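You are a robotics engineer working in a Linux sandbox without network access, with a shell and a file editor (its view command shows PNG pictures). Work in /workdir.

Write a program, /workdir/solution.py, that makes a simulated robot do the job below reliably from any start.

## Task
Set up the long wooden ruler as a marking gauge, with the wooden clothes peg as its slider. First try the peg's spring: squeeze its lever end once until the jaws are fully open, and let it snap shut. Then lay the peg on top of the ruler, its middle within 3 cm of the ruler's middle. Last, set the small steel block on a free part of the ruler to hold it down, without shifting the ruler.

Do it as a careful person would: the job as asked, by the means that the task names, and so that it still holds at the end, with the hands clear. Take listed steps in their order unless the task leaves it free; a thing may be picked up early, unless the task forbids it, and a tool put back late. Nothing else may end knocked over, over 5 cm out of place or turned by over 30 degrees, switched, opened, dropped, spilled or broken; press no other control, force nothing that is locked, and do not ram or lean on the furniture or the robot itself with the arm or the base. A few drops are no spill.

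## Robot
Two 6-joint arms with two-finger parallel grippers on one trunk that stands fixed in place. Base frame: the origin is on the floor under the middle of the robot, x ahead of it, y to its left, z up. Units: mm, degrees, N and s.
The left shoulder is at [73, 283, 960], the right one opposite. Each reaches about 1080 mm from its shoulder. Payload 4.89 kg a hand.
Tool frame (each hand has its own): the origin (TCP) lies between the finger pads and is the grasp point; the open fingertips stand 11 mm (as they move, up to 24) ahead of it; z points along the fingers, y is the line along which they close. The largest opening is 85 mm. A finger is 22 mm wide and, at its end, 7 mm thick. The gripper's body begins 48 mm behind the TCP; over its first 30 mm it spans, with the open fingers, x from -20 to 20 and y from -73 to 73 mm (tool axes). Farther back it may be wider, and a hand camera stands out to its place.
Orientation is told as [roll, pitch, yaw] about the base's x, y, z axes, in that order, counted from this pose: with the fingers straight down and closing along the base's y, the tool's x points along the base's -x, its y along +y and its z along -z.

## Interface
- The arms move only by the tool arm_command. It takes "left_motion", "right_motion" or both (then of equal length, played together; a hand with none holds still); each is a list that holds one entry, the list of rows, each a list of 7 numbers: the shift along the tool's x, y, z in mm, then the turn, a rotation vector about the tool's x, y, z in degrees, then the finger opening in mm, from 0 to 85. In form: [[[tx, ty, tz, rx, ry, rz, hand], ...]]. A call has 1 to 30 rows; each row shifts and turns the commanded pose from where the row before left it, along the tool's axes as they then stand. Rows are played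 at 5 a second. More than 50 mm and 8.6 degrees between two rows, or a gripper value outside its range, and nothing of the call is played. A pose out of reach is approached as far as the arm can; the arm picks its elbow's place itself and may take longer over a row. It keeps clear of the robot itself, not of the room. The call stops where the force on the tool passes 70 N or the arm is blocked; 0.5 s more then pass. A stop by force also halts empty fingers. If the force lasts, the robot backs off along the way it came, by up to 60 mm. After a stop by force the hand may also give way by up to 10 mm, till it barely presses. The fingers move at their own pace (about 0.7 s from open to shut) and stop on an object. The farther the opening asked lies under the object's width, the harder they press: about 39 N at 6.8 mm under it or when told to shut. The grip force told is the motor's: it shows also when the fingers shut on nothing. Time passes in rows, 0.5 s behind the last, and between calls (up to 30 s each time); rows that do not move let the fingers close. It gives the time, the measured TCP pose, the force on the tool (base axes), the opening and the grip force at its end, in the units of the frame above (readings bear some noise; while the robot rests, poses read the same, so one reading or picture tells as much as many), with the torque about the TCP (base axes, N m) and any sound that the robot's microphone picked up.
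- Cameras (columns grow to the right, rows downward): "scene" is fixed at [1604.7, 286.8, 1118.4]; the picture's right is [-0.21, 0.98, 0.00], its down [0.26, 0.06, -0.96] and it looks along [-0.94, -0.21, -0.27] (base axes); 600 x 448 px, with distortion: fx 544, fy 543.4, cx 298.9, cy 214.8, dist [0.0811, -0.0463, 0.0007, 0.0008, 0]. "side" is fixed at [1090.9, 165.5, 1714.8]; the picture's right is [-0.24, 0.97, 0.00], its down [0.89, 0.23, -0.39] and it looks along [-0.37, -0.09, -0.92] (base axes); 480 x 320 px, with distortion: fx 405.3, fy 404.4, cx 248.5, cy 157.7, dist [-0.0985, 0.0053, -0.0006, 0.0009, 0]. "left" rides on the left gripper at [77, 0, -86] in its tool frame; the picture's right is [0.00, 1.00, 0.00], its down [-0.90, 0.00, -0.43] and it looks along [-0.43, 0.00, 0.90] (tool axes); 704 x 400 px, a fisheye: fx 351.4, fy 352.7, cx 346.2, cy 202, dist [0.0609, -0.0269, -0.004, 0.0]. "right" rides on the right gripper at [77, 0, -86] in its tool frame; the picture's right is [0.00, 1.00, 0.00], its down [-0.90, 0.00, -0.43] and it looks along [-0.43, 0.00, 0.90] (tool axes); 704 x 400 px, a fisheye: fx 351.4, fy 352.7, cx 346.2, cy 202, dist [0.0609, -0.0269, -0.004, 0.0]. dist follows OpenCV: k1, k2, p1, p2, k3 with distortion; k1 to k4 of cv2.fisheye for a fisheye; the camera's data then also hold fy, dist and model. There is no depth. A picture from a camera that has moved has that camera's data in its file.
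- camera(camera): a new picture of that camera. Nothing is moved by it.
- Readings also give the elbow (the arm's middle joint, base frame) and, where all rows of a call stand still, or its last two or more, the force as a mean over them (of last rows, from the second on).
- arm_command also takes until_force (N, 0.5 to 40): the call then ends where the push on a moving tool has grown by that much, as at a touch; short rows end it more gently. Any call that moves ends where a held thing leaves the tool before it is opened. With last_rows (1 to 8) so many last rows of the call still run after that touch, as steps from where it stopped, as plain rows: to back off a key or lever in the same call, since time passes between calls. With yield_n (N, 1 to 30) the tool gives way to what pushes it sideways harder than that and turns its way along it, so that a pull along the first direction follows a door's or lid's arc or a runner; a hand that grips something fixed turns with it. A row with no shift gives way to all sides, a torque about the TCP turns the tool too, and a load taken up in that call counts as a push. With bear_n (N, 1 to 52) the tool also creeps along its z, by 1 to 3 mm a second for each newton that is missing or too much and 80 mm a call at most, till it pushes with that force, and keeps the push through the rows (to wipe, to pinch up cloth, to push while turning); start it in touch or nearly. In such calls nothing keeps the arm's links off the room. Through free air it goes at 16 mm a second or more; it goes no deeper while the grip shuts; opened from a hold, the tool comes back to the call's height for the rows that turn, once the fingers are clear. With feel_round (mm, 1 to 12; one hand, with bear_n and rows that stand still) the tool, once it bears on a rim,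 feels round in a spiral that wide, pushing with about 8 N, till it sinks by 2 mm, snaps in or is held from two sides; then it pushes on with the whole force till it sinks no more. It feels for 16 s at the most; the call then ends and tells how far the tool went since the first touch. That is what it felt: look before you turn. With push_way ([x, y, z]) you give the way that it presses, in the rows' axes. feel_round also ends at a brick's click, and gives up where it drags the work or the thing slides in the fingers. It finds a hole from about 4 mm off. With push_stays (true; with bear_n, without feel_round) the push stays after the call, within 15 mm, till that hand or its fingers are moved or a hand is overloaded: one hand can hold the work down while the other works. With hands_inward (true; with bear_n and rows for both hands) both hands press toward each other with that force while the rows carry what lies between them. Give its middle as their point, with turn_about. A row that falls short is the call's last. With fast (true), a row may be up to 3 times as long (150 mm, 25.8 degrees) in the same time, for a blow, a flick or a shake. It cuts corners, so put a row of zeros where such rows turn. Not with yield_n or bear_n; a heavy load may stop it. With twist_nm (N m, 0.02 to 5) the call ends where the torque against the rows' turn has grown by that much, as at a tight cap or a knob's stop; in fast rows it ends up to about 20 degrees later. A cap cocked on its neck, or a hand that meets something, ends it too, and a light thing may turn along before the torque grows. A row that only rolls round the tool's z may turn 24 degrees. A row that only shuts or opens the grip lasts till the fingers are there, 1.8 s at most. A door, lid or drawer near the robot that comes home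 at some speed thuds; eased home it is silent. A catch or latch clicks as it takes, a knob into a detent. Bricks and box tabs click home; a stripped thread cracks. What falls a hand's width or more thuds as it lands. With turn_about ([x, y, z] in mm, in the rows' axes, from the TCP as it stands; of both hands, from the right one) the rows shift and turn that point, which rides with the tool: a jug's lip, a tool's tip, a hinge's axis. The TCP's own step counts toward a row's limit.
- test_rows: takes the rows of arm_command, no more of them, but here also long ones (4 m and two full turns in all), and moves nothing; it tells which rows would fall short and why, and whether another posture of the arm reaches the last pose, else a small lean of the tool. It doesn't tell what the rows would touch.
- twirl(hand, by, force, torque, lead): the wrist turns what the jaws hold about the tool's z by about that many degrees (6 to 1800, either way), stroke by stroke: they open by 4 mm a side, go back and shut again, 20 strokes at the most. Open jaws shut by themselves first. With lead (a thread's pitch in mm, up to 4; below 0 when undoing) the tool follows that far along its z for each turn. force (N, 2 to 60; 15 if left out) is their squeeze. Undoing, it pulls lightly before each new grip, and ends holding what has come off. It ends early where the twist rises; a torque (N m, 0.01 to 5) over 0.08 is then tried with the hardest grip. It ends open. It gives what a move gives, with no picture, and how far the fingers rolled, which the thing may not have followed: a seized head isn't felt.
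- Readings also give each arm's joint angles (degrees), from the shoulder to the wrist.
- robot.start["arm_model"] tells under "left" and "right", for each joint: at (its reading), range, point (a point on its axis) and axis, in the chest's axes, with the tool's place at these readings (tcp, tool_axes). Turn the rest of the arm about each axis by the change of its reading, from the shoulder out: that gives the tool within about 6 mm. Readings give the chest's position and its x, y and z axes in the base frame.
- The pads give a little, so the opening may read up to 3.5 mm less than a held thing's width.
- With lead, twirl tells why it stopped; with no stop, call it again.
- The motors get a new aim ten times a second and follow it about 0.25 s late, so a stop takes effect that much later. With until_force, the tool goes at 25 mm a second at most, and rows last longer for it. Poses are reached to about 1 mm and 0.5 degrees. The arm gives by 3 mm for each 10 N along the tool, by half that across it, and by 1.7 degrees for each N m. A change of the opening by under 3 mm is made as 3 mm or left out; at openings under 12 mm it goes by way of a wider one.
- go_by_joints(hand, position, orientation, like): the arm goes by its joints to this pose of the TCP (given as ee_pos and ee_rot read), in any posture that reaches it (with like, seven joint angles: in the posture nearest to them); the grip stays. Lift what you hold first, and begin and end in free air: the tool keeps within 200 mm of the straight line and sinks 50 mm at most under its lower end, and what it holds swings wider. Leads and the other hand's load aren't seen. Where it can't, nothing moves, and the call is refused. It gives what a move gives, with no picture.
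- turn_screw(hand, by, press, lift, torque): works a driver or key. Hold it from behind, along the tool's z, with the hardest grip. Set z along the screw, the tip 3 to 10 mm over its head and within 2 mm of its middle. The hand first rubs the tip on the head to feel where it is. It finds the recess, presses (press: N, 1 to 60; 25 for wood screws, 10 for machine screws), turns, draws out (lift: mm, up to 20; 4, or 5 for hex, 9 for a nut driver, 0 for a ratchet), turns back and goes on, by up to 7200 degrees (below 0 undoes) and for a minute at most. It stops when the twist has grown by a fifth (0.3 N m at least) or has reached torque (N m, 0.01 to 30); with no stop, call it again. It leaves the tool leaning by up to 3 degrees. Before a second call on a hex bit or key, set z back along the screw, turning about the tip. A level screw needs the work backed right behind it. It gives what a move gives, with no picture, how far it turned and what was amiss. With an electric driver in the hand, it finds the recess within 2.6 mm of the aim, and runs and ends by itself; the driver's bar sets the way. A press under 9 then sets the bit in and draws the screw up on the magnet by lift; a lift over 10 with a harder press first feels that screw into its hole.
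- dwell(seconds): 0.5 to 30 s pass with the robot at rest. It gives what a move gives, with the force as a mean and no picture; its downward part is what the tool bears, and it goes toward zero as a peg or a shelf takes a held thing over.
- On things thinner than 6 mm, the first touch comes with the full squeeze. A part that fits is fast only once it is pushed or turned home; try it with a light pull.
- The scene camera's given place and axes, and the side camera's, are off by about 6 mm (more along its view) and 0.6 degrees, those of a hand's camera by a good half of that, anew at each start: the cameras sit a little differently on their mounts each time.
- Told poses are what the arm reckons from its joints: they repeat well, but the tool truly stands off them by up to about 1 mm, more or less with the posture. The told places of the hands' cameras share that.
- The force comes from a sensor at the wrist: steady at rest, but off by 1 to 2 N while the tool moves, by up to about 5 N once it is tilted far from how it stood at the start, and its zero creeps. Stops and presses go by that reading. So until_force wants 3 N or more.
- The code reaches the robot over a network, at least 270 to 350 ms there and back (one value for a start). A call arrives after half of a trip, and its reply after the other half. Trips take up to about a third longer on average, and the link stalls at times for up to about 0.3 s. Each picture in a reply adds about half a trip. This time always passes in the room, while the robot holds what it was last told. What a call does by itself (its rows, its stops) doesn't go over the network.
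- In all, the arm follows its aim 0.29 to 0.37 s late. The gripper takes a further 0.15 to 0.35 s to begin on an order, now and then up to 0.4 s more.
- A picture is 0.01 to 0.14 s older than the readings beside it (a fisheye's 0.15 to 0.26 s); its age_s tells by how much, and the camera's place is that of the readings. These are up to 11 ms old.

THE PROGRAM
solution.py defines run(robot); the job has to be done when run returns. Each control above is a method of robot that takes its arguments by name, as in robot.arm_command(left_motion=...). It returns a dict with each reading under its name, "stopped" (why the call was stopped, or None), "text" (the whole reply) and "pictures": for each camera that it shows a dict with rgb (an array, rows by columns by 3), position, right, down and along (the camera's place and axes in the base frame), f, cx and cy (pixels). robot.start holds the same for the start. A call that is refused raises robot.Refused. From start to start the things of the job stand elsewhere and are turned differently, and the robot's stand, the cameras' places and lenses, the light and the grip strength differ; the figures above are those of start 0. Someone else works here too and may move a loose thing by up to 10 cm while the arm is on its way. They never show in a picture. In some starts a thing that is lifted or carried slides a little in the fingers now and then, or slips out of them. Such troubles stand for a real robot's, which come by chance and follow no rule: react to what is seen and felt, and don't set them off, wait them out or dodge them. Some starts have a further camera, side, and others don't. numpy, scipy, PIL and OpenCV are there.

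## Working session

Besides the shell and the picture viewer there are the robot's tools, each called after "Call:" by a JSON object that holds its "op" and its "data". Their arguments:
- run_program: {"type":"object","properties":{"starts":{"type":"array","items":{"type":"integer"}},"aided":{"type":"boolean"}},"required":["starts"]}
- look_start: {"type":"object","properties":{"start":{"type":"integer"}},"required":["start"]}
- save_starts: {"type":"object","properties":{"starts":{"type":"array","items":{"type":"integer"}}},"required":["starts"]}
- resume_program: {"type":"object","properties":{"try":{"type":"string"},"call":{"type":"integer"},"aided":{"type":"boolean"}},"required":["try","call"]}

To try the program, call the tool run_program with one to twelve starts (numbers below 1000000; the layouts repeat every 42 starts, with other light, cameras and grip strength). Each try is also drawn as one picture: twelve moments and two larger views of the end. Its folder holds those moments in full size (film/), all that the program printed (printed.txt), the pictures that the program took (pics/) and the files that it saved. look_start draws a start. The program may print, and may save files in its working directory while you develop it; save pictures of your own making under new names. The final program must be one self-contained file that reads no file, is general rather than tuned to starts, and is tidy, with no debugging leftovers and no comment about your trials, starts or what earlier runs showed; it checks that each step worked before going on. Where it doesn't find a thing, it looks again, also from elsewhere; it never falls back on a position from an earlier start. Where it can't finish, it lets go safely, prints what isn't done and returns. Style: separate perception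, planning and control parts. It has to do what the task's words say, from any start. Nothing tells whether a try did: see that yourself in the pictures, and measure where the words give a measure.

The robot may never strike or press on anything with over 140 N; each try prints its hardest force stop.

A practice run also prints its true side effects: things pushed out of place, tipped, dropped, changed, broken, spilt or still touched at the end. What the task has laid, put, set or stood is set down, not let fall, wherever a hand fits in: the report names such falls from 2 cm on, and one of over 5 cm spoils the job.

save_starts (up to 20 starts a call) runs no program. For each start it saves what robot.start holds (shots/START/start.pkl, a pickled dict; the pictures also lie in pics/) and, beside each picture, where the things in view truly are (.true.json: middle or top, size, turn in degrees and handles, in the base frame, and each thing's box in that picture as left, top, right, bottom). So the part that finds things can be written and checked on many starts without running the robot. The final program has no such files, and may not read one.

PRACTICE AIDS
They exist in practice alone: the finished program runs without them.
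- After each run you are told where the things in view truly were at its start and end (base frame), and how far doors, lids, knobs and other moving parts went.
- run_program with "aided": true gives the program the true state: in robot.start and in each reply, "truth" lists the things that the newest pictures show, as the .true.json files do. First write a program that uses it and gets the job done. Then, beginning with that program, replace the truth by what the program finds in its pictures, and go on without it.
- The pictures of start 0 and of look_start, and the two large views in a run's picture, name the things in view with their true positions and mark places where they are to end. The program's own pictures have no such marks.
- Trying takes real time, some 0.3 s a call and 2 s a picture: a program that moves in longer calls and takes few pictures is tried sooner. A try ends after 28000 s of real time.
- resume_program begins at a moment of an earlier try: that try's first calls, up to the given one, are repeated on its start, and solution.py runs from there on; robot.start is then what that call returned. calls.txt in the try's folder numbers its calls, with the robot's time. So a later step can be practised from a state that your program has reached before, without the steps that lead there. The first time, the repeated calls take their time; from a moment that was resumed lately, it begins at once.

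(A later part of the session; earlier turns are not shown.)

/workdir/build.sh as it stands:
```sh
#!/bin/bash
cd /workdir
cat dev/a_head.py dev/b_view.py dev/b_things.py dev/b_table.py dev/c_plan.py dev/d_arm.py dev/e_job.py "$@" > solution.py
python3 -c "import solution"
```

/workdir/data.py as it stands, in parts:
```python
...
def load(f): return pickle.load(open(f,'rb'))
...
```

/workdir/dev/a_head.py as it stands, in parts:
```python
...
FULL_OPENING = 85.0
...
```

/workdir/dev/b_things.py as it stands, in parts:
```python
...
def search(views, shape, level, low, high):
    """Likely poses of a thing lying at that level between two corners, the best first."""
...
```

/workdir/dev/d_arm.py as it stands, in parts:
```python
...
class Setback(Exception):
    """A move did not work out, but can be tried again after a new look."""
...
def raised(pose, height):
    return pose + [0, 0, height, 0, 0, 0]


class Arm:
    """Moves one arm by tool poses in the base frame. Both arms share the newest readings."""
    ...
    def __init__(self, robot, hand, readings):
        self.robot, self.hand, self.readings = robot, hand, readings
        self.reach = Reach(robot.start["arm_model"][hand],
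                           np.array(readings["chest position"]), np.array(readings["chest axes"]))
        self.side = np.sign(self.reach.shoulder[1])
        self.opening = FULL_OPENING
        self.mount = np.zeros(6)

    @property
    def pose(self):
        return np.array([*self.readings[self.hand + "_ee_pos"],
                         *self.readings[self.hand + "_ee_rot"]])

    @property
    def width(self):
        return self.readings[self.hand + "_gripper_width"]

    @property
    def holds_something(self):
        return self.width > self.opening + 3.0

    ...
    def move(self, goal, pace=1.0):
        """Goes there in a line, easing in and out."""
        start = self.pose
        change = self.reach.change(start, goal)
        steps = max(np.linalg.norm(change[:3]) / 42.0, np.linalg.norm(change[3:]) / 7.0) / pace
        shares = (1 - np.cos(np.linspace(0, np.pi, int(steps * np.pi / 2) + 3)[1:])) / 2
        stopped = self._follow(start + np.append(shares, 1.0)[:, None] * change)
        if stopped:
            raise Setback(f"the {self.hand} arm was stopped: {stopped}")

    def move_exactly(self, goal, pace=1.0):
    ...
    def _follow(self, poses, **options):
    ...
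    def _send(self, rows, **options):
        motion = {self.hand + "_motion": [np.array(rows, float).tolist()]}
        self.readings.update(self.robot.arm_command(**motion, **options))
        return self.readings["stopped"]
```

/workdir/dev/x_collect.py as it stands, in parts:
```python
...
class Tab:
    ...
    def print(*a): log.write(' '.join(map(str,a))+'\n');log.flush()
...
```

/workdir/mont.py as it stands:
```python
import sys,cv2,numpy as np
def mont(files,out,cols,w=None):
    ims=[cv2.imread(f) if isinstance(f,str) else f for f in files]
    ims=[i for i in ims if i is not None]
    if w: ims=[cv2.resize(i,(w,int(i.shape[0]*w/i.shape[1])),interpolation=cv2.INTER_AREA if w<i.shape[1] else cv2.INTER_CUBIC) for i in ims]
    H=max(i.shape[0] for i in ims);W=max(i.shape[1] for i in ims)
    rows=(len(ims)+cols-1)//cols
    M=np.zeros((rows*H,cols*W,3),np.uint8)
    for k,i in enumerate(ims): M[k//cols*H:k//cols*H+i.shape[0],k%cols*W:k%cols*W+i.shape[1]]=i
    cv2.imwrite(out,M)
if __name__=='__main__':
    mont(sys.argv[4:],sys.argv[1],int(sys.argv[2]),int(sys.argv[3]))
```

Call:
{"op": "run_program", "data": {"starts": [0,25,28]}}

```text
start 0: the program ran to its end; ended at 279 s after 98 calls; force stops 0; side effects: none; picture: runs/009_start0/film.png
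truly, at the start (base frame, mm): clothes peg lever middle [989.0, -157.0, 764.0], turned to -0.0 degrees (shut 0.0, open 14.0); clothes peg middle [983.0, -153.0, 764.0], turned -90.0 degrees; ruler middle [810.0, 375.0, 761.0], turned 132.0 degrees; steel block middle [783.0, 184.0, 767.0], turned 125.0 degrees
truly, at the end (base frame, mm): clothes peg lever middle [816.0, 375.0, 767.0], turned to -0.0 degrees (shut 0.0, open 14.0); clothes peg middle [809.0, 373.0, 767.0], turned -48.0 degrees; ruler middle [810.0, 375.0, 761.0], turned 132.0 degrees; steel block middle [871.0, 308.0, 770.0], turned -138.0 degrees
truly, parts that move: clothes peg lever turns from 0 (shut) to 14 (open) degrees: -0 at the start, -0 to 14.1 on the way, -0 at the end; dial turns from 0 (shut) to 355 (open) degrees: 0 at the start, 0 to 0 on the way, 0 at the end; water mister trigger turns from 0 (shut) to 20 (open) degrees: -0 at the start, -0 to -0 on the way, -0 at the end
Looking again, as the peg is not where it was.
The marking gauge is set up.

start 25: the program ran to its end; ended at 267 s after 88 calls; force stops 0; side effects: none; picture: runs/009_start25/film.png
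truly, at the start (base frame, mm): clothes peg lever middle [843.0, -343.0, 764.0], turned to -0.0 degrees (shut 0.0, open 14.0); clothes peg middle [837.0, -339.0, 764.0], turned -90.0 degrees; ruler middle [817.0, 168.0, 761.0], turned -112.0 degrees; steel block middle [948.0, -58.0, 767.0], turned -50.0 degrees
truly, at the end (base frame, mm): clothes peg lever middle [817.0, 161.0, 767.0], turned to -0.0 degrees (shut 0.0, open 14.0); clothes peg middle [813.0, 167.0, 767.0], turned -112.0 degrees; ruler middle [817.0, 168.0, 761.0], turned -112.0 degrees; steel block middle [782.0, 80.0, 770.0], turned -21.0 degrees
truly, parts that move: clothes peg lever turns from 0 (shut) to 14 (open) degrees: -0 at the start, -0 to 14 on the way, -0 at the end; water mister trigger turns from 0 (shut) to 20 (open) degrees: -0 at the start, -0 to -0 on the way, -0 at the end
Looking again, as the peg is not where it was.
The marking gauge is set up.

start 28: the program ran to its end; ended at 553 s after 200 calls; force stops 0; side effects: none; picture: runs/009_start28/film.png
truly, at the start (base frame, mm): clothes peg lever middle [749.0, 97.0, 764.0], turned to -0.0 degrees (shut 0.0, open 14.0); clothes peg middle [743.0, 101.0, 764.0], turned -90.0 degrees; ruler middle [768.0, 349.0, 761.0], turned -106.0 degrees; steel block middle [933.0, -84.0, 767.0], turned 84.0 degrees; wing frame middle [1030.0, -220.0, 762.0], turned -86.0 degrees; wing tissue middle [1020.0, -425.0, 760.0], its own corners [[988.0, -335.0, 760.0], [978.0, -510.0, 760.0], [1052.0, -514.0, 760.0], [1062.0, -339.0, 760.0]], 100% lying open
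truly, at the end (base frame, mm): clothes peg lever middle [765.0, 347.0, 767.0], turned to -0.0 degrees (shut 0.0, open 14.0); clothes peg middle [760.0, 353.0, 767.0], turned -110.0 degrees; ruler middle [760.0, 353.0, 761.0], turned -110.0 degrees; steel block middle [730.0, 267.0, 770.0], turned 160.0 degrees
truly, parts that move: clothes peg lever turns from 0 (shut) to 14 (open) degrees: -0 at the start, -0 to 14.1 on the way, -0 at the end; dial turns from 0 (shut) to 355 (open) degrees: 0 at the start, 0 to 0 on the way, 0 at the end; water mister trigger turns from 0 (shut) to 20 (open) degrees: -0 at the start, -0 to -0 on the way, -0 at the end
Looking again, as the peg is not where it was.
Looking again, as the right arm was stopped: stopped in row 12 (right hand): the held thing left the tool; the commanded pose is now the measured one.
Looking again, as the left arm was stopped: stopped in row 11 (left hand): the held thing left the tool; the commanded pose is now the measured one.
Looking again, as the left arm was stopped: stopped in row 10 (left hand): the held thing left the tool; the commanded pose is now the measured one.
Looking again, as the left arm was stopped: stopped in row 8 (left hand): the held thing left the tool; the commanded pose is now the measured one.
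Looking again, as the left arm was stopped: stopped in row 7 (left hand): the held thing left the tool; the commanded pose is now the measured one.
Looking again, as the left arm was stopped: stopped in row 17 (left hand): the held thing left the tool; the commanded pose is now the measured one.
The marking gauge is set up.
```

```bash
cd /workdir && grep -v '^look' runs/009_start28/log.txt | grep -v 'follow \(peg\|block\) True' | cut -c1-150; grep -h table runs/009*/log.txt
```

```text
  mount [-2.31, 1.04, 4.25, -0.03, 0.05, 0.15]
  mount [-3.97, 0.17, 4.29, 0.16, -0.05, 0.02]
table 761.0 660.0
  fit ruler 3.0 [767.74, 350.03, 761.0, 73.87] 0.81
  fit peg 9.0 [746.23, 101.26, 761.0, 90.08] 0.7
  fit block 15.0 [930.73, -84.77, 761.0, 174.38] 0.68
SQUEEZE ('left', 0)
  feel True 760.76 30.0 [0.6, 0.1, 1.4]
  fingers 0.0 5.0 42.3
  fingers 30.0 30.4 0.0
  gape 13.5
  gape -1.5
  follow ruler True [769.17, 349.35, 760.76, 73.79] 0.85
CARRY left peg 9.0 [180, 0, 0, -5.0, 0.0] [769.17, 349.35, 763.76, 73.79] 778.76 True
  follow peg False [747.6, 99.65, 760.76, 90.59] -0.17
  follow ruler True [769.36, 349.11, 760.76, 73.79] 0.75
  fit peg 9.0 [684.82, 21.34, 760.76, 106.9] 0.7
CARRY left peg 9.0 [180, 0, 0, -5.0, 0.0] [769.36, 349.11, 763.76, 73.79] 778.76 True
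  feel True 760.74 30.0 [0.1, 0.2, 1.3]
  fingers 0.0 11.2 42.7
  shows_ruler True
  feel True 764.89 11.2 [0.3, -0.1, 0.8]
  fingers 29.2 29.0 0.2
  follow ruler True [769.15, 349.33, 760.74, 73.74] 0.79
CARRY right block 15.0 [180, -15, 0, 0.0, 0.0] [744.31, 264.17, 763.74, 253.74] 778.74 True
  feel True 759.51 43.2 [-0.6, 0.3, 0.8]
  fingers 13.0 24.8 42.7
  follow ruler True [769.15, 349.12, 759.51, 73.85] 0.78
  fit block 15.0 [904.39, -28.48, 759.51, 6.34] 0.62
  fit block 25.0 [898.37, -25.31, 759.51, 6.54] 0.35
CARRY left block 15.0 [0, -12, 0, 0.0, 0.0] [744.43, 263.8, 762.51, 73.85] 777.51 True
  feel True 760.91 43.6 [0.8, -0.2, 0.7]
  fingers 13.0 24.8 42.2
  follow ruler True [769.26, 349.24, 759.51, 73.82] 0.79
  fit block 15.0 [880.7, 16.65, 759.51, 16.65] 0.79
  fit block 25.0 [643.73, 34.28, 759.51, 0.56] 0.45
CARRY left block 15.0 [0, 0, 0, 0.0, 0.0] [744.54, 264.06, 762.51, 73.82] 777.51 True
  feel True 760.78 42.9 [0.7, -0.3, 1.2]
  fingers 13.0 25.1 43.5
  follow ruler True [769.4, 349.12, 759.51, 73.79] 0.79
  fit block 15.0 [861.25, 53.25, 759.51, 25.36] 0.84
  fit block 25.0 [855.91, 61.11, 759.51, 25.19] 0.46
CARRY left block 15.0 [0, 0, 0, 0.0, 0.0] [744.57, 263.74, 762.51, 73.79] 777.51 True
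  feel True 760.68 42.9 [0.6, -0.6, 1.1]
  fingers 13.0 24.8 43.0
  follow ruler True [769.42, 349.22, 759.51, 73.78] 0.79
  fit block 15.0 [847.74, 80.6, 759.51, 30.85] 0.84
  fit block 25.0 [842.38, 88.02, 759.51, 30.82] 0.43
CARRY left block 15.0 [0, 0, 0, 0.0, 0.0] [744.62, 263.97, 762.51, 73.78] 777.51 True
  feel True 760.74 43.6 [0.7, -0.5, 1.7]
  fingers 13.0 24.8 43.2
  follow ruler True [769.24, 349.47, 759.51, 73.82] 0.78
  fit block 15.0 [839.8, 94.04, 759.51, 34.44] 0.85
  fit block 25.0 [840.12, 94.3, 759.51, 34.16] 0.42
CARRY left block 15.0 [0, 0, 0, 0.0, 0.0] [744.46, 264.08, 762.51, 73.82] 777.51 True
  feel True 760.58 42.9 [0.7, 0.2, 1.6]
  fingers 13.0 25.1 42.9
  follow ruler False [760.99, 352.67, 759.51, 69.95] 0.75
  follow block False [757.92, 249.13, 759.51, 74.61] 0.71
  fit block 15.0 [757.38, 250.14, 759.51, 72.81] 0.74
  fit block 25.0 [750.9, 251.02, 759.51, 72.43] 0.43
CARRY left block 15.0 [0, 0, 0, 0.0, 3.0] [730.38, 268.81, 762.51, 69.95] 777.51 True
  feel True 763.3 43.6 [0.6, -0.8, 1.0]
  fingers 13.0 25.1 42.7
  shows_ruler True
  feel True 768.61 25.1 [0.2, -0.9, 0.6]
  fingers 43.1 43.6 0.0
  follow ruler True [761.3, 352.86, 759.51, 69.89] 0.6
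table 760.0 720.0
table 764.0 712.0
table 761.0 660.0
```

View /workdir/runs/009_start28/film.png

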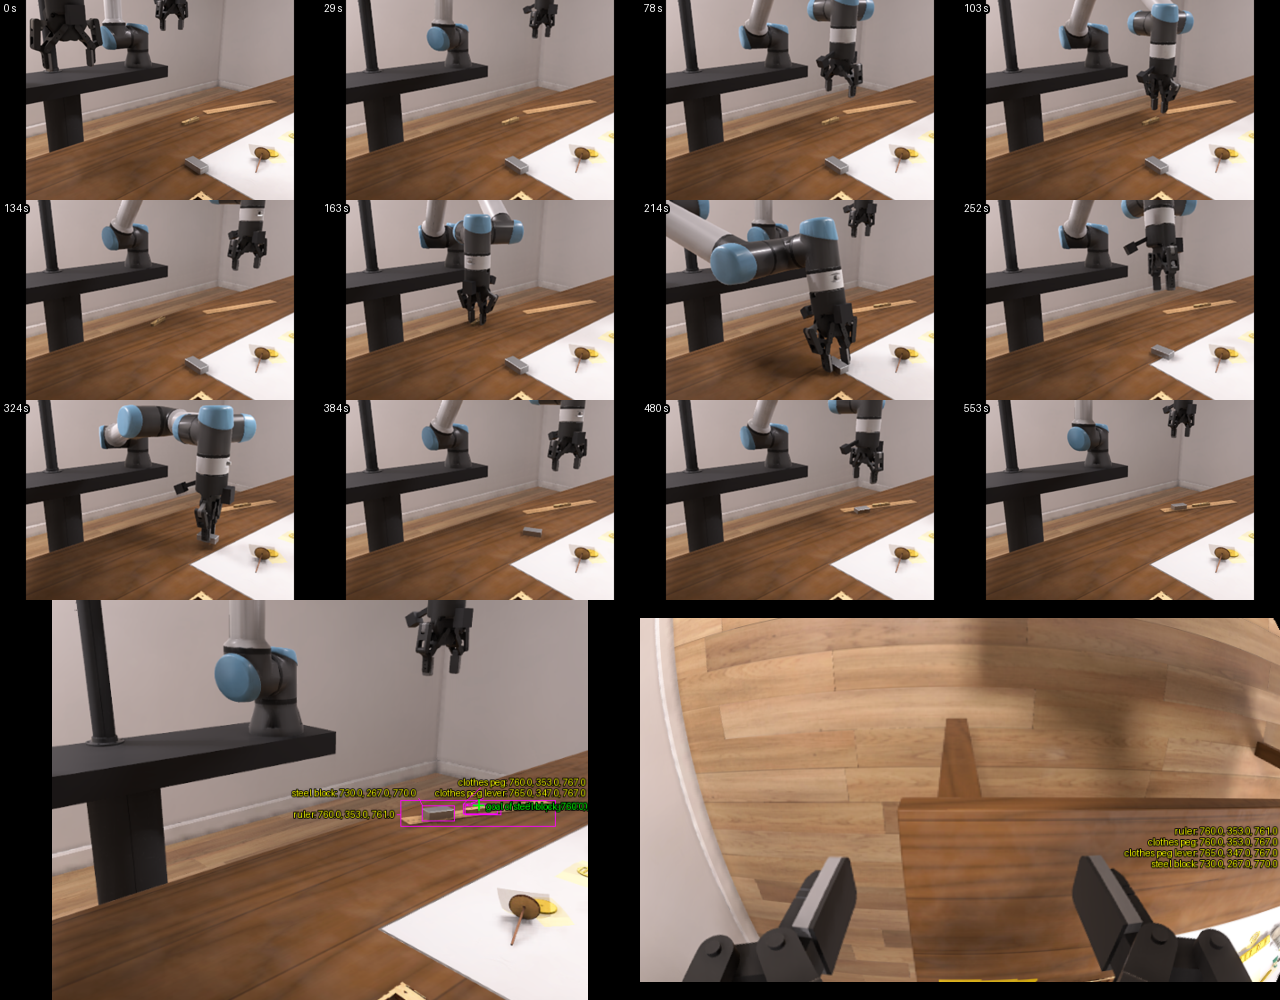

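```bash
cd /workdir && grep -n -B3 -A2 'left the tool' runs/009_start28/calls.txt | cut -c1-220 | tail -22; sed -n '165,176p' runs/009_start28/calls.txt | cut -c1-200; tail -12 runs/009_start25/log.txt
```

```text
165 460.8 s camera
166 465.3 s arm_command
167 467.0 s arm_command
168 467.3 s camera
169 470.2 s arm_command
170 472.0 s arm_command
171 476.0 s arm_command
172 477.8 s arm_command
173 480.2 s arm_command
174 485.9 s arm_command
175 486.2 s camera
176 493.2 s arm_command
  follow block True [948.55, -57.71, 759.13, 39.0] 0.54
  fingers 13.0 24.7 25.6
look 24 238.2 right [782.4, 80.8, 806.0, -0.1, -11.6, 68.7] 24.7
  shows_ruler True
  feel True 765.1 24.7 [0.3, 0.5, 0.7]
  fingers 42.7 42.5 0.0
look 25 247.8 right [781.9, 80.8, 865.3, -0.1, -11.7, 68.7] 85.2
  follow block True [782.18, 81.61, 762.58, 68.23] 0.67
look 26 259.6 left [816.3, 166.0, 909.1, -0.1, 0.1, -21.8] 85.2
  follow ruler True [816.71, 165.65, 759.13, 68.2] 0.62
  follow peg True [815.62, 164.4, 762.29, 68.32] 0.71
  follow block True [781.42, 79.25, 762.58, 68.16] 0.82
```

```bash
cd /workdir && grep -B9 'follow ruler False' runs/009_start28/log.txt | grep look; awk '$2>425 && $2<470' runs/009_start28/calls.txt | tr '\n' ';'; awk '$2>465 && $2<500' runs/009_start28/calls.txt | tr '\n' ';'
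cat > dev/x_probe.py <<'E'

def run(robot):
    r=robot.start;print(r['text'][:150],r['left_ee_pos'],r['left_ee_rot'],r['left_gripper_width'],r['left_contact_force'])
    for t in robot.camera(camera='scene')['truth']:
        if t['name'] in('ruler','steel block'): print(t)
E
./build.sh dev/x_probe.py
```

```text
look 53 456.9 left [839.5, 94.4, 856.4, 0.2, 0.0, 34.4] 84.8
look 54 460.4 left [840.4, 95.5, 807.0, 0.2, 0.0, 34.4] 42.9
look 55 467.0 left [839.7, 94.5, 787.6, -0.2, -0.1, 34.9] 42.9
look 56 485.9 left [769.4, 349.6, 909.5, -0.1, -0.1, -16.0] 85.1
153 425.9 s arm_command;154 427.7 s arm_command;155 432.0 s arm_command;156 432.3 s camera;157 437.9 s arm_command;158 438.3 s camera;159 444.1 s arm_command;160 444.5 s camera;161 455.6 s arm_command;162 456.9 s arm_command;163 457.3 s camera;164 460.4 s arm_command;165 460.8 s camera;166 465.3 s arm_command;167 467.0 s arm_command;168 467.3 s camera;166 465.3 s arm_command;167 467.0 s arm_command;168 467.3 s camera;169 470.2 s arm_command;170 472.0 s arm_command;171 476.0 s arm_command;172 477.8 s arm_command;173 480.2 s arm_command;174 485.9 s arm_command;175 486.2 s camera;176 493.2 s arm_command;177 493.6 s camera;178 499.5 s arm_command;179 499.8 s camera;
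```

Call:
{"op": "resume_program", "data": {"try": "009_start28", "call": 171, "aided": true}}

```text
start 28: the program ran to its end; ended at 477 s after 1 calls; force stops 0; side effects: none; picture: runs/010_start28/film.png
truly, at the start (base frame, mm): clothes peg lever middle [749.0, 97.0, 764.0], turned to -0.0 degrees (shut 0.0, open 14.0); clothes peg middle [743.0, 101.0, 764.0], turned -90.0 degrees; ruler middle [768.0, 349.0, 761.0], turned -106.0 degrees; steel block middle [933.0, -84.0, 767.0], turned 84.0 degrees; wing frame middle [1030.0, -220.0, 762.0], turned -86.0 degrees; wing tissue middle [1020.0, -425.0, 760.0], its own corners [[988.0, -335.0, 760.0], [978.0, -510.0, 760.0], [1052.0, -514.0, 760.0], [1062.0, -339.0, 760.0]], 100% lying open
truly, at the end (base frame, mm): clothes peg lever middle [765.0, 347.0, 767.0], turned to -0.0 degrees (shut 0.0, open 14.0); clothes peg middle [760.0, 353.0, 767.0], turned -110.0 degrees; ruler middle [760.0, 353.0, 761.0], turned -110.0 degrees; steel block middle [756.0, 251.0, 769.0], turned 163.0 degrees; rudder middle [1005.0, 247.0, 761.0], turned -88.0 degrees; tissue square middle [1011.0, 239.0, 761.0], its own corners [[974.0, 282.0, 760.0], [975.0, 197.0, 760.0], [1049.0, 200.0, 760.0], [1046.0, 277.0, 760.0]], 100% lying open; paste glass middle [1007.0, 349.0, 788.0], turned -90.0 degrees; wheel middle [1006.0, 103.0, 761.0], turned -70.0 degrees; tissue scrap middle [1014.0, 96.0, 762.0], its own corners [[1003.0, 132.0, 762.0], [974.0, 99.0, 761.0], [1031.0, 62.0, 760.0], [1050.0, 92.0, 761.0]], 100% lying open; tissue scrap middle [1005.0, 59.0, 780.0], its own corners [[978.0, 46.0, 793.0], [1030.0, 63.0, 801.0], [1029.0, 77.0, 768.0], [979.0, 61.0, 761.0]], 41%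 lying open; wheel on a stick middle [1007.0, 58.0, 776.0], turned 17.0 degrees; paste brush middle [1033.0, 470.0, 799.0], turned -101.0 degrees; cocktail stick middle [1017.0, 29.0, 769.0], turned 17.0 degrees; model plane middle [1154.0, 211.0, 793.0], turned -58.0 degrees; decal sheet middle [1071.0, 524.0, 761.0], its own corners [[1070.0, 665.0, 760.0], [942.0, 469.0, 766.0], [1073.0, 384.0, 766.0], [1201.0, 580.0, 760.0]], 100% lying open
truly, parts that move: clothes peg lever turns from 0 (shut) to 14 (open) degrees: -0 at the start, -0 to 14.1 on the way, -0 at the end; water mister trigger turns from 0 (shut) to 20 (open) degrees: -0 at the start, -0 to -0 on the way, -0 at the end; dial turns from 0 (shut) to 355 (open) degrees: 0 at the start, 0 to 0 on the way, 0 at the end
time: 476.0
left_ee_pos: [744.6, 264.4, 804.4]
left_ee_rot: [-0.2, -0.1, 73.4]
left_contact_force: [0.9, -0.3, 0.4]
left_wrist_torque: [0.07, 0.1, 0.0 [744.6, 264.4, 804.4] [-0.2, -0.1, 73.4] 12.9 [0.9, -0.3, 0.4]
{'name': 'ruler', 'centre': [760.0, 353.0, 761.0], 'size': [312.0, 34.0, 3.0], 'yaw': -110.0, 'tilt': 0, 'foot_top_z': [760.0, 763.0]}
{'name': 'steel block', 'centre': [756.0, 251.0, 769.0], 'size': [25.0, 50.0, 15.0], 'yaw': 163.0, 'tilt': 7, 'foot_top_z': [760.0, 778.0]}
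```

```bash
cd /workdir && python3 - <<'E'
s=open('dev/d_arm.py').read()
s=s.replace('''        stopped = self._follow(start + np.append(shares, 1.0)[:, None] * change)
        if stopped:
            raise Setback(f"the {self.hand} arm was stopped: {stopped}")
''','''        loaded = self.holds_something
        stopped = self._follow(start + np.append(shares, 1.0)[:, None] * change)
        if loaded and not self.holds_something:
            raise Setback("the load slipped out")
        if stopped:
            raise Setback(f"the arm {stopped}")
''')
s=s.replace('''        self.opening = FULL_OPENING
        self.mount''','''        self.opening = FULL_OPENING
        self.holds_something = False
        self.mount''').replace('''    @property
    def holds_something(self):
        return self.width > self.opening + 3.0

''','').replace('''        return self.readings["stopped"]''','''        squeezing = self.readings[self.hand + "_grip_force"] > 5.0
        self.holds_something = squeezing and self.width > self.opening + 3.0
        return self.readings["stopped"]''')
open('dev/d_arm.py','w').write(s)
E
./build.sh dev/z_log.py
```

```text
(no output)
```

Call:
{"op": "run_program", "data": {"starts": [85,86,87,88,89,90,92,93,94,95,96,97]}}

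```text
start 85: the program ran to its end; ended at 208 s after 76 calls; force stops 0; side effects: none; picture: runs/011_start85/film.png
truly, at the start (base frame, mm): clothes peg lever middle [887.0, -29.0, 764.0], turned to -0.0 degrees (shut 0.0, open 14.0); clothes peg middle [881.0, -25.0, 764.0], turned -90.0 degrees; ruler middle [757.0, 366.0, 761.0], turned 85.0 degrees; steel block middle [720.0, 91.0, 767.0], turned -73.0 degrees
truly, at the end (base frame, mm): clothes peg lever middle [761.0, 361.0, 767.0], turned to -0.0 degrees (shut 0.0, open 14.0); clothes peg middle [755.0, 365.0, 767.0], turned -95.0 degrees; ruler middle [757.0, 366.0, 761.0], turned 85.0 degrees; steel block middle [766.0, 453.0, 770.0], turned -5.0 degrees
truly, parts that move: clothes peg lever turns from 0 (shut) to 14 (open) degrees: -0 at the start, -0 to 14 on the way, -0 at the end; dial turns from 0 (shut) to 355 (open) degrees: 0 at the start, 0 to 0 on the way, 0 at the end; water mister trigger turns from 0 (shut) to 20 (open) degrees: -0 at the start, -0 to -0 on the way, -0 at the end
The marking gauge is set up.

start 86: the program ran to its end; ended at 240 s after 84 calls; force stops 0; side effects: none; picture: runs/011_start86/film.png
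truly, at the start (base frame, mm): clothes peg lever middle [810.0, -203.0, 764.0], turned to -0.0 degrees (shut 0.0, open 14.0); clothes peg middle [804.0, -199.0, 764.0], turned -90.0 degrees; ruler middle [740.0, 173.0, 761.0], turned -84.0 degrees; steel block middle [882.0, -106.0, 767.0], turned -6.0 degrees
truly, at the end (base frame, mm): clothes peg lever middle [744.0, 168.0, 767.0], turned to -0.0 degrees (shut 0.0, open 14.0); clothes peg middle [737.0, 171.0, 767.0], turned -84.0 degrees; ruler middle [740.0, 173.0, 761.0], turned -84.0 degrees; steel block middle [750.0, 82.0, 770.0], turned 6.0 degrees
truly, parts that move: clothes peg lever turns from 0 (shut) to 14 (open) degrees: -0 at the start, -0 to 14 on the way, -0 at the end; water mister trigger turns from 0 (shut) to 20 (open) degrees: -0 at the start, -0 to -0 on the way, -0 at the end
Looking again, as the peg is not where it was.
The marking gauge is set up.

start 87: the program ran to its end; ended at 214 s after 76 calls; force stops 0; side effects: none; picture: runs/011_start87/film.png
truly, at the start (base frame, mm): clothes peg lever middle [667.0, -57.0, 764.0], turned to -0.0 degrees (shut 0.0, open 14.0); clothes peg middle [661.0, -53.0, 764.0], turned -90.0 degrees; ruler middle [793.0, 424.0, 761.0], turned -100.0 degrees; steel block middle [751.0, 192.0, 767.0], turned -27.0 degrees
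truly, at the end (base frame, mm): clothes peg lever middle [795.0, 419.0, 767.0], turned to -0.0 degrees (shut 0.0, open 14.0); clothes peg middle [789.0, 424.0, 767.0], turned -100.0 degrees; ruler middle [793.0, 424.0, 761.0], turned -100.0 degrees; steel block middle [778.0, 334.0, 770.0], turned -9.0 degrees
truly, parts that move: clothes peg lever turns from 0 (shut) to 14 (open) degrees: -0 at the start, -0 to 14 on the way, -0 at the end; dial turns from 0 (shut) to 355 (open) degrees: 0 at the start, 0 to 0 on the way, 0 at the end; water mister trigger turns from 0 (shut) to 20 (open) degrees: -0 at the start, -0 to -0 on the way, -0 at the end
The marking gauge is set up.

start 88: the program ran to its end; ended at 235 s after 84 calls; force stops 0; side effects: none; picture: runs/011_start88/film.png
truly, at the start (base frame, mm): clothes peg lever middle [683.0, -130.0, 764.0], turned to -0.0 degrees (shut 0.0, open 14.0); clothes peg middle [677.0, -126.0, 764.0], turned -90.0 degrees; ruler middle [716.0, 234.0, 761.0], turned -110.0 degrees; steel block middle [854.0, -3.0, 767.0], turned -13.0 degrees; paste glass middle [1007.0, 299.0, 788.0], turned -90.0 degrees; rudder middle [1005.0, 197.0, 761.0], turned -88.0 degrees; tissue square middle [1011.0, 189.0, 761.0], its own corners [[974.0, 232.0, 760.0], [975.0, 147.0, 760.0], [1049.0, 150.0, 760.0], [1046.0, 227.0, 760.0]], 100% lying open
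truly, at the end (base frame, mm): clothes peg lever middle [719.0, 231.0, 767.0], turned to -0.0 degrees (shut 0.0, open 14.0); clothes peg middle [715.0, 237.0, 767.0], turned -111.0 degrees; ruler middle [716.0, 234.0, 761.0], turned -110.0 degrees; steel block middle [748.0, 320.0, 770.0], turned -20.0 degrees
truly, parts that move: clothes peg lever turns from 0 (shut) to 14 (open) degrees: -0 at the start, -0 to 14.1 on the way, -0 at the end; water mister trigger turns from 0 (shut) to 20 (open) degrees: -0 at the start, -0 to -0 on the way, -0 at the end
Looking again, as the block is not where it was.
The marking gauge is set up.

start 89: the program ran to its end; ended at 232 s after 77 calls; force stops 0; side effects: none; picture: runs/011_start89/film.png
truly, at the start (base frame, mm): clothes peg lever middle [832.0, -143.0, 764.0], turned to -0.0 degrees (shut 0.0, open 14.0); clothes peg middle [826.0, -139.0, 764.0], turned -90.0 degrees; ruler middle [758.0, 3.0, 761.0], turned 92.0 degrees; steel block middle [888.0, 17.0, 767.0], turned 149.0 degrees
truly, at the end (base frame, mm): clothes peg lever middle [762.0, -1.0, 767.0], turned to -0.0 degrees (shut 0.0, open 14.0); clothes peg middle [755.0, 3.0, 767.0], turned -88.0 degrees; ruler middle [758.0, 3.0, 761.0], turned 92.0 degrees; steel block middle [756.0, 91.0, 770.0], turned -178.0 degrees
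truly, parts that move: clothes peg lever turns from 0 (shut) to 14 (open) degrees: -0 at the start, -0 to 14.1 on the way, -0 at the end; dial turns from 0 (shut) to 355 (open) degrees: 0 at the start, 0 to 0 on the way, 0 at the end; water mister trigger turns from 0 (shut) to 20 (open) degrees: -0 at the start, -0 to -0 on the way, -0 at the end
The marking gauge is set up.

start 90: the program ran to its end; ended at 441 s after 161 calls; force stops 0; side effects: none; picture: runs/011_start90/film.png
truly, at the start (base frame, mm): clothes peg lever middle [943.0, -368.0, 764.0], turned to -0.0 degrees (shut 0.0, open 14.0); clothes peg middle [937.0, -364.0, 764.0], turned -90.0 degrees; ruler middle [877.0, 256.0, 761.0], turned -157.0 degrees; steel block middle [1050.0, -191.0, 767.0], turned -122.0 degrees
truly, at the end (base frame, mm): clothes peg lever middle [884.0, 258.0, 772.0], turned to -0.0 degrees (shut 0.0, open 14.0); clothes peg middle [881.0, 257.0, 766.0], turned 23.0 degrees; ruler middle [877.0, 256.0, 761.0], turned -157.0 degrees; steel block middle [961.0, 292.0, 770.0], turned -67.0 degrees
truly, parts that move: clothes peg lever turns from 0 (shut) to 14 (open) degrees: -0 at the start, -0 to 14.1 on the way, -0 at the end; water mister trigger turns from 0 (shut) to 20 (open) degrees: -0 at the start, -0 to -0 on the way, -0 at the end; dial turns from 0 (shut) to 355 (open) degrees: 0 at the start, 0 to 0 on the way, 0 at the end
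Looking again, as the peg is not where it was.
Looking again, as the load slipped out.
Looking again, as the load slipped out.
The marking gauge is set up.

start 92: the program ran to its end; ended at 250 s after 90 calls; force stops 0; side effects: none; picture: runs/011_start92/film.png
truly, at the start (base frame, mm): clothes peg lever middle [752.0, 41.0, 764.0], turned to -0.0 degrees (shut 0.0, open 14.0); clothes peg middle [746.0, 45.0, 764.0], turned -90.0 degrees; ruler middle [780.0, 262.0, 761.0], turned 90.0 degrees; steel block middle [728.0, -85.0, 767.0], turned 80.0 degrees; wing frame middle [1080.0, -270.0, 762.0], turned -86.0 degrees
truly, at the end (base frame, mm): clothes peg lever middle [784.0, 256.0, 767.0], turned to -0.0 degrees (shut 0.0, open 14.0); clothes peg middle [777.0, 260.0, 767.0], turned -90.0 degrees; ruler middle [780.0, 262.0, 761.0], turned 90.0 degrees; steel block middle [781.0, 170.0, 770.0], turned -179.0 degrees
truly, parts that move: clothes peg lever turns from 0 (shut) to 14 (open) degrees: -0 at the start, -0 to 14 on the way, -0 at the end; water mister trigger turns from 0 (shut) to 20 (open) degrees: -0 at the start, -0 to -0 on the way, -0 at the end
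Looking again, as the block is not where it was.
The marking gauge is set up.

start 93: the program ran to its end; ended at 286 s after 97 calls; force stops 0; side effects: none; picture: runs/011_start93/film.png
truly, at the start (base frame, mm): clothes peg lever middle [1052.0, -267.0, 764.0], turned to -0.0 degrees (shut 0.0, open 14.0); clothes peg middle [1046.0, -263.0, 764.0], turned -90.0 degrees; ruler middle [1026.0, 50.0, 761.0], turned -88.0 degrees; steel block middle [779.0, 92.0, 767.0], turned 152.0 degrees
truly, at the end (base frame, mm): clothes peg lever middle [1030.0, 46.0, 767.0], turned to -0.0 degrees (shut 0.0, open 14.0); clothes peg middle [1024.0, 49.0, 767.0], turned -88.0 degrees; ruler middle [1026.0, 50.0, 761.0], turned -88.0 degrees; steel block middle [1024.0, 138.0, 770.0], turned 1.0 degrees
truly, parts that move: clothes peg lever turns from 0 (shut) to 14 (open) degrees: -0 at the start, -0 to 14 on the way, -0 at the end; water mister trigger turns from 0 (shut) to 20 (open) degrees: -0 at the start, -0 to -0 on the way, -0 at the end; dial turns from 0 (shut) to 355 (open) degrees: 0 at the start, 0 to 0 on the way, 0 at the end
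The marking gauge is set up.

start 94: the program ran to its end; ended at 270 s after 95 calls; force stops 0; side effects: none; picture: runs/011_start94/film.png
truly, at the start (base frame, mm): clothes peg lever middle [770.0, -61.0, 764.0], turned to -0.0 degrees (shut 0.0, open 14.0); clothes peg middle [764.0, -57.0, 764.0], turned -90.0 degrees; ruler middle [842.0, 435.0, 761.0], turned 96.0 degrees; steel block middle [1044.0, -50.0, 767.0], turned 15.0 degrees
truly, at the end (base frame, mm): clothes peg lever middle [847.0, 432.0, 767.0], turned to -0.0 degrees (shut 0.0, open 14.0); clothes peg middle [840.0, 435.0, 767.0], turned -83.0 degrees; ruler middle [842.0, 435.0, 761.0], turned 96.0 degrees; steel block middle [854.0, 348.0, 770.0], turned 6.0 degrees
truly, parts that move: clothes peg lever turns from 0 (shut) to 14 (open) degrees: -0 at the start, -0 to 14 on the way, -0 at the end; dial turns from 0 (shut) to 355 (open) degrees: 0 at the start, 0 to 0 on the way, 0 at the end; water mister trigger turns from 0 (shut) to 20 (open) degrees: -0 at the start, -0 to -0 on the way, -0 at the end
The marking gauge is set up.

start 95: the program ran to its end; ended at 288 s after 104 calls; force stops 0; side effects: none; picture: runs/011_start95/film.png
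truly, at the start (base frame, mm): clothes peg lever middle [841.0, -93.0, 764.0], turned to -0.0 degrees (shut 0.0, open 14.0); clothes peg middle [835.0, -89.0, 764.0], turned -90.0 degrees; ruler middle [946.0, 307.0, 761.0], turned 62.0 degrees; steel block middle [937.0, -123.0, 767.0], turned -56.0 degrees
truly, at the end (base frame, mm): clothes peg lever middle [947.0, 302.0, 767.0], turned to -0.0 degrees (shut 0.0, open 14.0); clothes peg middle [943.0, 308.0, 767.0], turned -117.0 degrees; ruler middle [946.0, 307.0, 761.0], turned 62.0 degrees; steel block middle [905.0, 225.0, 770.0], turned -27.0 degrees
truly, parts that move: clothes peg lever turns from 0 (shut) to 14 (open) degrees: -0 at the start, -0 to 14.1 on the way, -0 at the end; water mister trigger turns from 0 (shut) to 20 (open) degrees: -0 at the start, -0 to -0 on the way, -0 at the end
Looking again, as the peg is not where it was.
The marking gauge is set up.

start 96: the program ran to its end; ended at 263 s after 92 calls; force stops 0; side effects: none; picture: runs/011_start96/film.png
truly, at the start (base frame, mm): clothes peg lever middle [887.0, -190.0, 764.0], turned to -0.0 degrees (shut 0.0, open 14.0); clothes peg middle [881.0, -186.0, 764.0], turned -90.0 degrees; ruler middle [790.0, 347.0, 761.0], turned 51.0 degrees; steel block middle [829.0, 155.0, 767.0], turned -122.0 degrees; wing tissue middle [1020.0, -375.0, 760.0], its own corners [[988.0, -285.0, 760.0], [978.0, -460.0, 760.0], [1052.0, -464.0, 760.0], [1062.0, -289.0, 760.0]], 100% lying open; wing frame middle [1030.0, -170.0, 762.0], turned -86.0 degrees
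truly, at the end (base frame, mm): clothes peg lever middle [791.0, 342.0, 767.0], turned to -0.0 degrees (shut 0.0, open 14.0); clothes peg middle [788.0, 348.0, 767.0], turned -129.0 degrees; ruler middle [790.0, 347.0, 761.0], turned 51.0 degrees; steel block middle [734.0, 277.0, 770.0], turned -39.0 degrees
truly, parts that move: clothes peg lever turns from 0 (shut) to 14 (open) degrees: -0 at the start, -0 to 14.1 on the way, -0 at the end; dial turns from 0 (shut) to 355 (open) degrees: 0 at the start, 0 to 0 on the way, 0 at the end; water mister trigger turns from 0 (shut) to 20 (open) degrees: -0 at the start, -0 to -0 on the way, -0 at the end
The marking gauge is set up.

start 97: the program ran to its end; ended at 255 s after 90 calls; force stops 0; side effects: none; picture: runs/011_start97/film.png
truly, at the start (base frame, mm): clothes peg lever middle [741.0, 7.0, 764.0], turned to -0.0 degrees (shut 0.0, open 14.0); clothes peg middle [735.0, 11.0, 764.0], turned -90.0 degrees; ruler middle [921.0, 71.0, 761.0], turned -88.0 degrees; steel block middle [855.0, 225.0, 767.0], turned 118.0 degrees; wing frame middle [1030.0, -270.0, 762.0], turned -86.0 degrees; paste glass middle [1007.0, 299.0, 788.0], turned -90.0 degrees; paste brush middle [1033.0, 420.0, 799.0], turned -101.0 degrees
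truly, at the end (base frame, mm): clothes peg lever middle [927.0, 68.0, 767.0], turned to -0.0 degrees (shut 0.0, open 14.0); clothes peg middle [921.0, 71.0, 767.0], turned -87.0 degrees; ruler middle [921.0, 71.0, 761.0], turned -88.0 degrees; steel block middle [920.0, 156.0, 770.0], turned -177.0 degrees
truly, parts that move: clothes peg lever turns from 0 (shut) to 14 (open) degrees: -0 at the start, -0 to 14.1 on the way, -0 at the end; water mister trigger turns from 0 (shut) to 20 (open) degrees: -0 at the start, -0 to -0 on the way, -0 at the end
Looking again, as the peg is not where it was.
The marking gauge is set up.
```

```bash
cd /workdir; grep -v '^look' runs/011_start90/log.txt | cut -c1-130 | sed -n '7,60p' | grep -v 'ruler True' ; cat > slides.py <<'E'
import sys,re,glob
for f in sorted(sum([glob.glob('runs/%s_*/log.txt'%a) for a in sys.argv[1:]],[])):
    t=open(f).read();o=[]
    for c in t.split('CARRY ')[1:]:
        c=c.split('SQUEEZE')[0];h=c.split('\n')[0];fe=re.findall(r'feel (\w+) ([\d.]+)',c)
        if len(fe)>1:
            g=re.search(r'\[(.*?)\]',h).group(1).split(', ')
            o.append('%s%s/%s/%s:%.1f%s'%(h.split()[1][0],'e' if int(g[0])%180 else 's',g[1],g[2],float(fe[1][1])-float(fe[0][1])-3*h.endswith('True'),'' if fe[1][0]=='True' else '!'))
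    print(f[5:-8],re.search('table (.*)',t).group(1),' '.join(o))
E
python3 slides.py 009 011
cat > see.py <<'E'
import sys,pickle,cv2
from mont import mont
ims=[]
for a in sys.argv[3:]:
    r,ks=a.split(':')
    for k in ks.split(','):
        im=pickle.load(open('runs/%s/%02d.pkl'%(r,int(k)),'rb'))[0]['rgb'][:,:,::-1].copy();cv2.putText(im,k,(4,22),0,.8,(0,255,0),2);ims.append(im)
mont(ims,'v/a.png',int(sys.argv[1]),int(sys.argv[2]))
E
grep -B2 'fit peg 9' runs/011_start90/log.txt | grep look | cut -c1-20
```

```text
SQUEEZE ('right', 0)
  follow peg True [940.94, -363.55, 759.0, 90.08] 0.79
  follow peg True [940.39, -363.6, 759.0, 90.08] 0.76
  feel True 759.63 30.4 [-0.3, -0.3, 2.0]
  follow peg True [940.28, -363.34, 759.63, 90.06] 0.79
  fingers 0.0 4.8 38.2
  fingers 30.0 30.4 0.0
  gape 13.5
  follow peg True [940.89, -363.49, 759.63, 90.39] 0.78
  gape 0.0
CARRY right peg 9.0 [180, 0, 0, -5.0, 0.0] [860.0, 24.0, 759.63, 120.0] 777.63 False
  follow peg True [938.99, -364.41, 759.63, 90.33] 0.78
  follow peg False [1019.07, -380.64, 759.63, 123.4] 0.67
CARRY right peg 9.0 [270, -15, 0, 0.0, 0.0] [880.0, 84.0, 759.63, 160.0] 777.63 False
  follow peg True [1021.03, -381.54, 759.63, 123.76] 0.79
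  follow peg True [1021.02, -381.3, 759.63, 123.68] 0.8
  feel True 759.62 85.2 [-0.1, -0.3, 2.5]
  follow peg True [1020.96, -381.0, 759.62, 123.65] 0.79
  fingers 60.0 72.0 37.6
  feel True 763.34 72.0 [-1.1, -0.3, 2.4]
  fingers 90.0 85.2 0.1
  follow peg True [880.88, 84.22, 759.63, -200.11] 0.81
CARRY left peg 9.0 [180, 0, 0, -5.0, 0.0] [877.48, 255.37, 762.62, 203.34] 777.62 True
  follow peg True [880.18, 83.39, 759.63, -200.01] 0.75
  follow peg True [880.25, 83.33, 759.63, -200.06] 0.72
  feel True 759.95 29.6 [-0.3, 0.1, 1.5]
  follow peg True [880.47, 83.49, 759.63, -200.11] 0.73
  fingers 0.0 11.2 38.0
  fit peg 9.0 [875.52, 144.73, 759.62, 178.22] 0.38
  fit peg 12.0 [874.73, 145.28, 759.62, 178.27] 0.79
CARRY left peg 12.0 [180, 0, 0, 0.0, 0.0] [877.32, 255.76, 762.62, 203.34] 777.62 True
  follow peg True [873.15, 145.38, 759.62, 177.94] 0.78
  follow peg True [872.4, 145.36, 759.62, 178.02] 0.77
  feel True 759.97 26.8 [0.0, 0.0, 1.2]
  follow peg True [872.19, 145.33, 759.62, 177.89] 0.76
  fingers -3.0 8.8 38.2
  feel True 764.33 8.4 [-0.3, -0.4, 1.1]
  fingers 26.4 26.8 0.1
  follow peg True [879.04, 255.87, 762.62, -156.49] 0.67
  follow peg True [880.4, 256.49, 762.62, -155.62] 0.73
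CARRY right block 15.0 [90, 39, 0, 0.0, 0.0] [900.0, 84.0, 759.62, 160.0] 777.62 False
  follow block True [1048.37, -190.86, 759.62, 148.25] 0.88
  follow block True [1049.02, -190.86, 759.62, 147.91] 0.83
  feel True 759.71 68.0 [0.5, -0.6, 3.6]
  follow block True [1048.84, -190.89, 759.62, 147.95] 0.83
  fingers 38.0 50.0 37.4
  feel True 762.59 50.0 [0.2, -0.6, 3.6]
  fingers 68.0 68.4 0.1
009_start0 760.0 720.0 pe/-12/0:2.5 ps/0/0:2.3 bs/0/0:3.3
009_start25 764.0 712.0 ps/-12/0:1.6 bs/-12/0:3.0
009_start28 761.0 660.0 ps/0/0:1.1 bs/0/0:2.3
011_start85 760.0 712.0 ps/-12/0:2.5 bs/0/0:2.4
011_start86 760.0 712.0 ps/0/0:1.5 bs/0/0:3.0
011_start87 758.0 664.0 ps/0/0:1.5 bs/0/0:2.8
011_start88 762.0 660.0 ps/0/0:1.7 bs/-6/0:2.5
011_start89 760.0 660.0 ps/0/0:1.2 bs/-6/0:3.1
011_start90 759.0 760.0 pe/-15/0:3.7 ps/0/0:1.4 be/39/0:2.9 bs/0/0:4.3
011_start92 760.0 720.0 ps/0/0:1.6 bs/0/0:3.0
011_start93 757.0 768.0 pe/-24/0:2.2 pe/39/0:2.4 be/24/0:2.5
011_start94 760.0 724.0 ps/0/0:1.2 be/-39/0:2.5 bs/0/0:2.5
011_start95 762.0 772.0 pe/-15/0:2.2 bs/-3/0:2.8 bs/0/0:3.0
011_start96 763.0 664.0 ps/0/0:1.1 ps/0/0:1.4 bs/0/0:3.0
011_start97 765.0 668.0 ps/-12/0:2.6 bs/0/0:2.5
look 24 240.1 left [
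look 25 246.2 left [
```

```bash
cd /workdir && cat > dev/x_probe.py <<'E'

def run(robot):
    a=Arm(robot,'left',dict(robot.start));a.opening=13.;H=9.
    p=a.pose
    try:
        a.move(raised(p,H),.5);a.move(np.array([744.5,264.1,p[2]+H,0,0,73.8]),.6)
    except Setback as e: print(e,a.readings['stopped'][:20])
    print(a.pose,a.readings['time'])
E
./build.sh dev/x_probe.py
```

```text
(no output)
```

Call:
{"op": "resume_program", "data": {"try": "009_start28", "call": 169}}

```text
start 28: the program ran to its end; ended at 476 s after 2 calls; force stops 0; side effects: weight is still touched; picture: runs/012_start28/film.png
truly, at the start (base frame, mm): clothes peg lever middle [749.0, 97.0, 764.0], turned to -0.0 degrees (shut 0.0, open 14.0); clothes peg middle [743.0, 101.0, 764.0], turned -90.0 degrees; ruler middle [768.0, 349.0, 761.0], turned -106.0 degrees; steel block middle [933.0, -84.0, 767.0], turned 84.0 degrees; wing frame middle [1030.0, -220.0, 762.0], turned -86.0 degrees; wing tissue middle [1020.0, -425.0, 760.0], its own corners [[988.0, -335.0, 760.0], [978.0, -510.0, 760.0], [1052.0, -514.0, 760.0], [1062.0, -339.0, 760.0]], 100% lying open
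truly, at the end (base frame, mm): clothes peg lever middle [772.0, 345.0, 767.0], turned to -0.0 degrees (shut 0.0, open 14.0); clothes peg middle [767.0, 350.0, 767.0], turned -106.0 degrees; ruler middle [768.0, 349.0, 761.0], turned -106.0 degrees; steel block middle [744.0, 262.0, 770.0], turned 163.0 degrees; rudder middle [1005.0, 247.0, 761.0], turned -88.0 degrees; tissue square middle [1011.0, 239.0, 761.0], its own corners [[974.0, 282.0, 760.0], [975.0, 197.0, 760.0], [1049.0, 200.0, 760.0], [1046.0, 277.0, 760.0]], 100% lying open; paste glass middle [1007.0, 349.0, 788.0], turned -90.0 degrees; wheel middle [1006.0, 103.0, 761.0], turned -70.0 degrees; tissue scrap middle [1014.0, 96.0, 762.0], its own corners [[1003.0, 132.0, 762.0], [974.0, 99.0, 761.0], [1031.0, 62.0, 760.0], [1050.0, 92.0, 761.0]], 100% lying open; tissue scrap middle [1005.0, 59.0, 780.0], its own corners [[978.0, 46.0, 793.0], [1030.0, 63.0, 801.0], [1029.0, 77.0, 768.0], [979.0, 61.0, 761.0]], 41% lying open; wheel on a stick middle [1007.0, 58.0, 776.0], turned 17.0 degrees; paste brush middle [1033.0, 470.0, 799.0], turned -101.0 degrees; cocktail stick middle [1017.0, 29.0, 769.0], turned 17.0 degrees; model plane middle [1154.0, 211.0, 793.0], turned -58.0 degrees; decal sheet middle [1071.0, 524.0, 761.0], its own corners [[1070.0, 665.0, 760.0], [942.0, 469.0, 766.0], [1073.0, 384.0, 766.0], [1201.0, 580.0, 760.0]], 100% lying open
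truly, parts that move: clothes peg lever turns from 0 (shut) to 14 (open) degrees: -0 at the start, -0 to 14.1 on the way, -0 at the end; water mister trigger turns from 0 (shut) to 20 (open) degrees: -0 at the start, -0 to -0 on the way, -0 at the end; dial turns from 0 (shut) to 355 (open) degrees: 0 at the start, 0 to 0 on the way, 0 at the end
[ 7.447e+02  2.644e+02  7.968e+02 -1.000e-01 -2.000e-01  7.360e+01] 476.2
```

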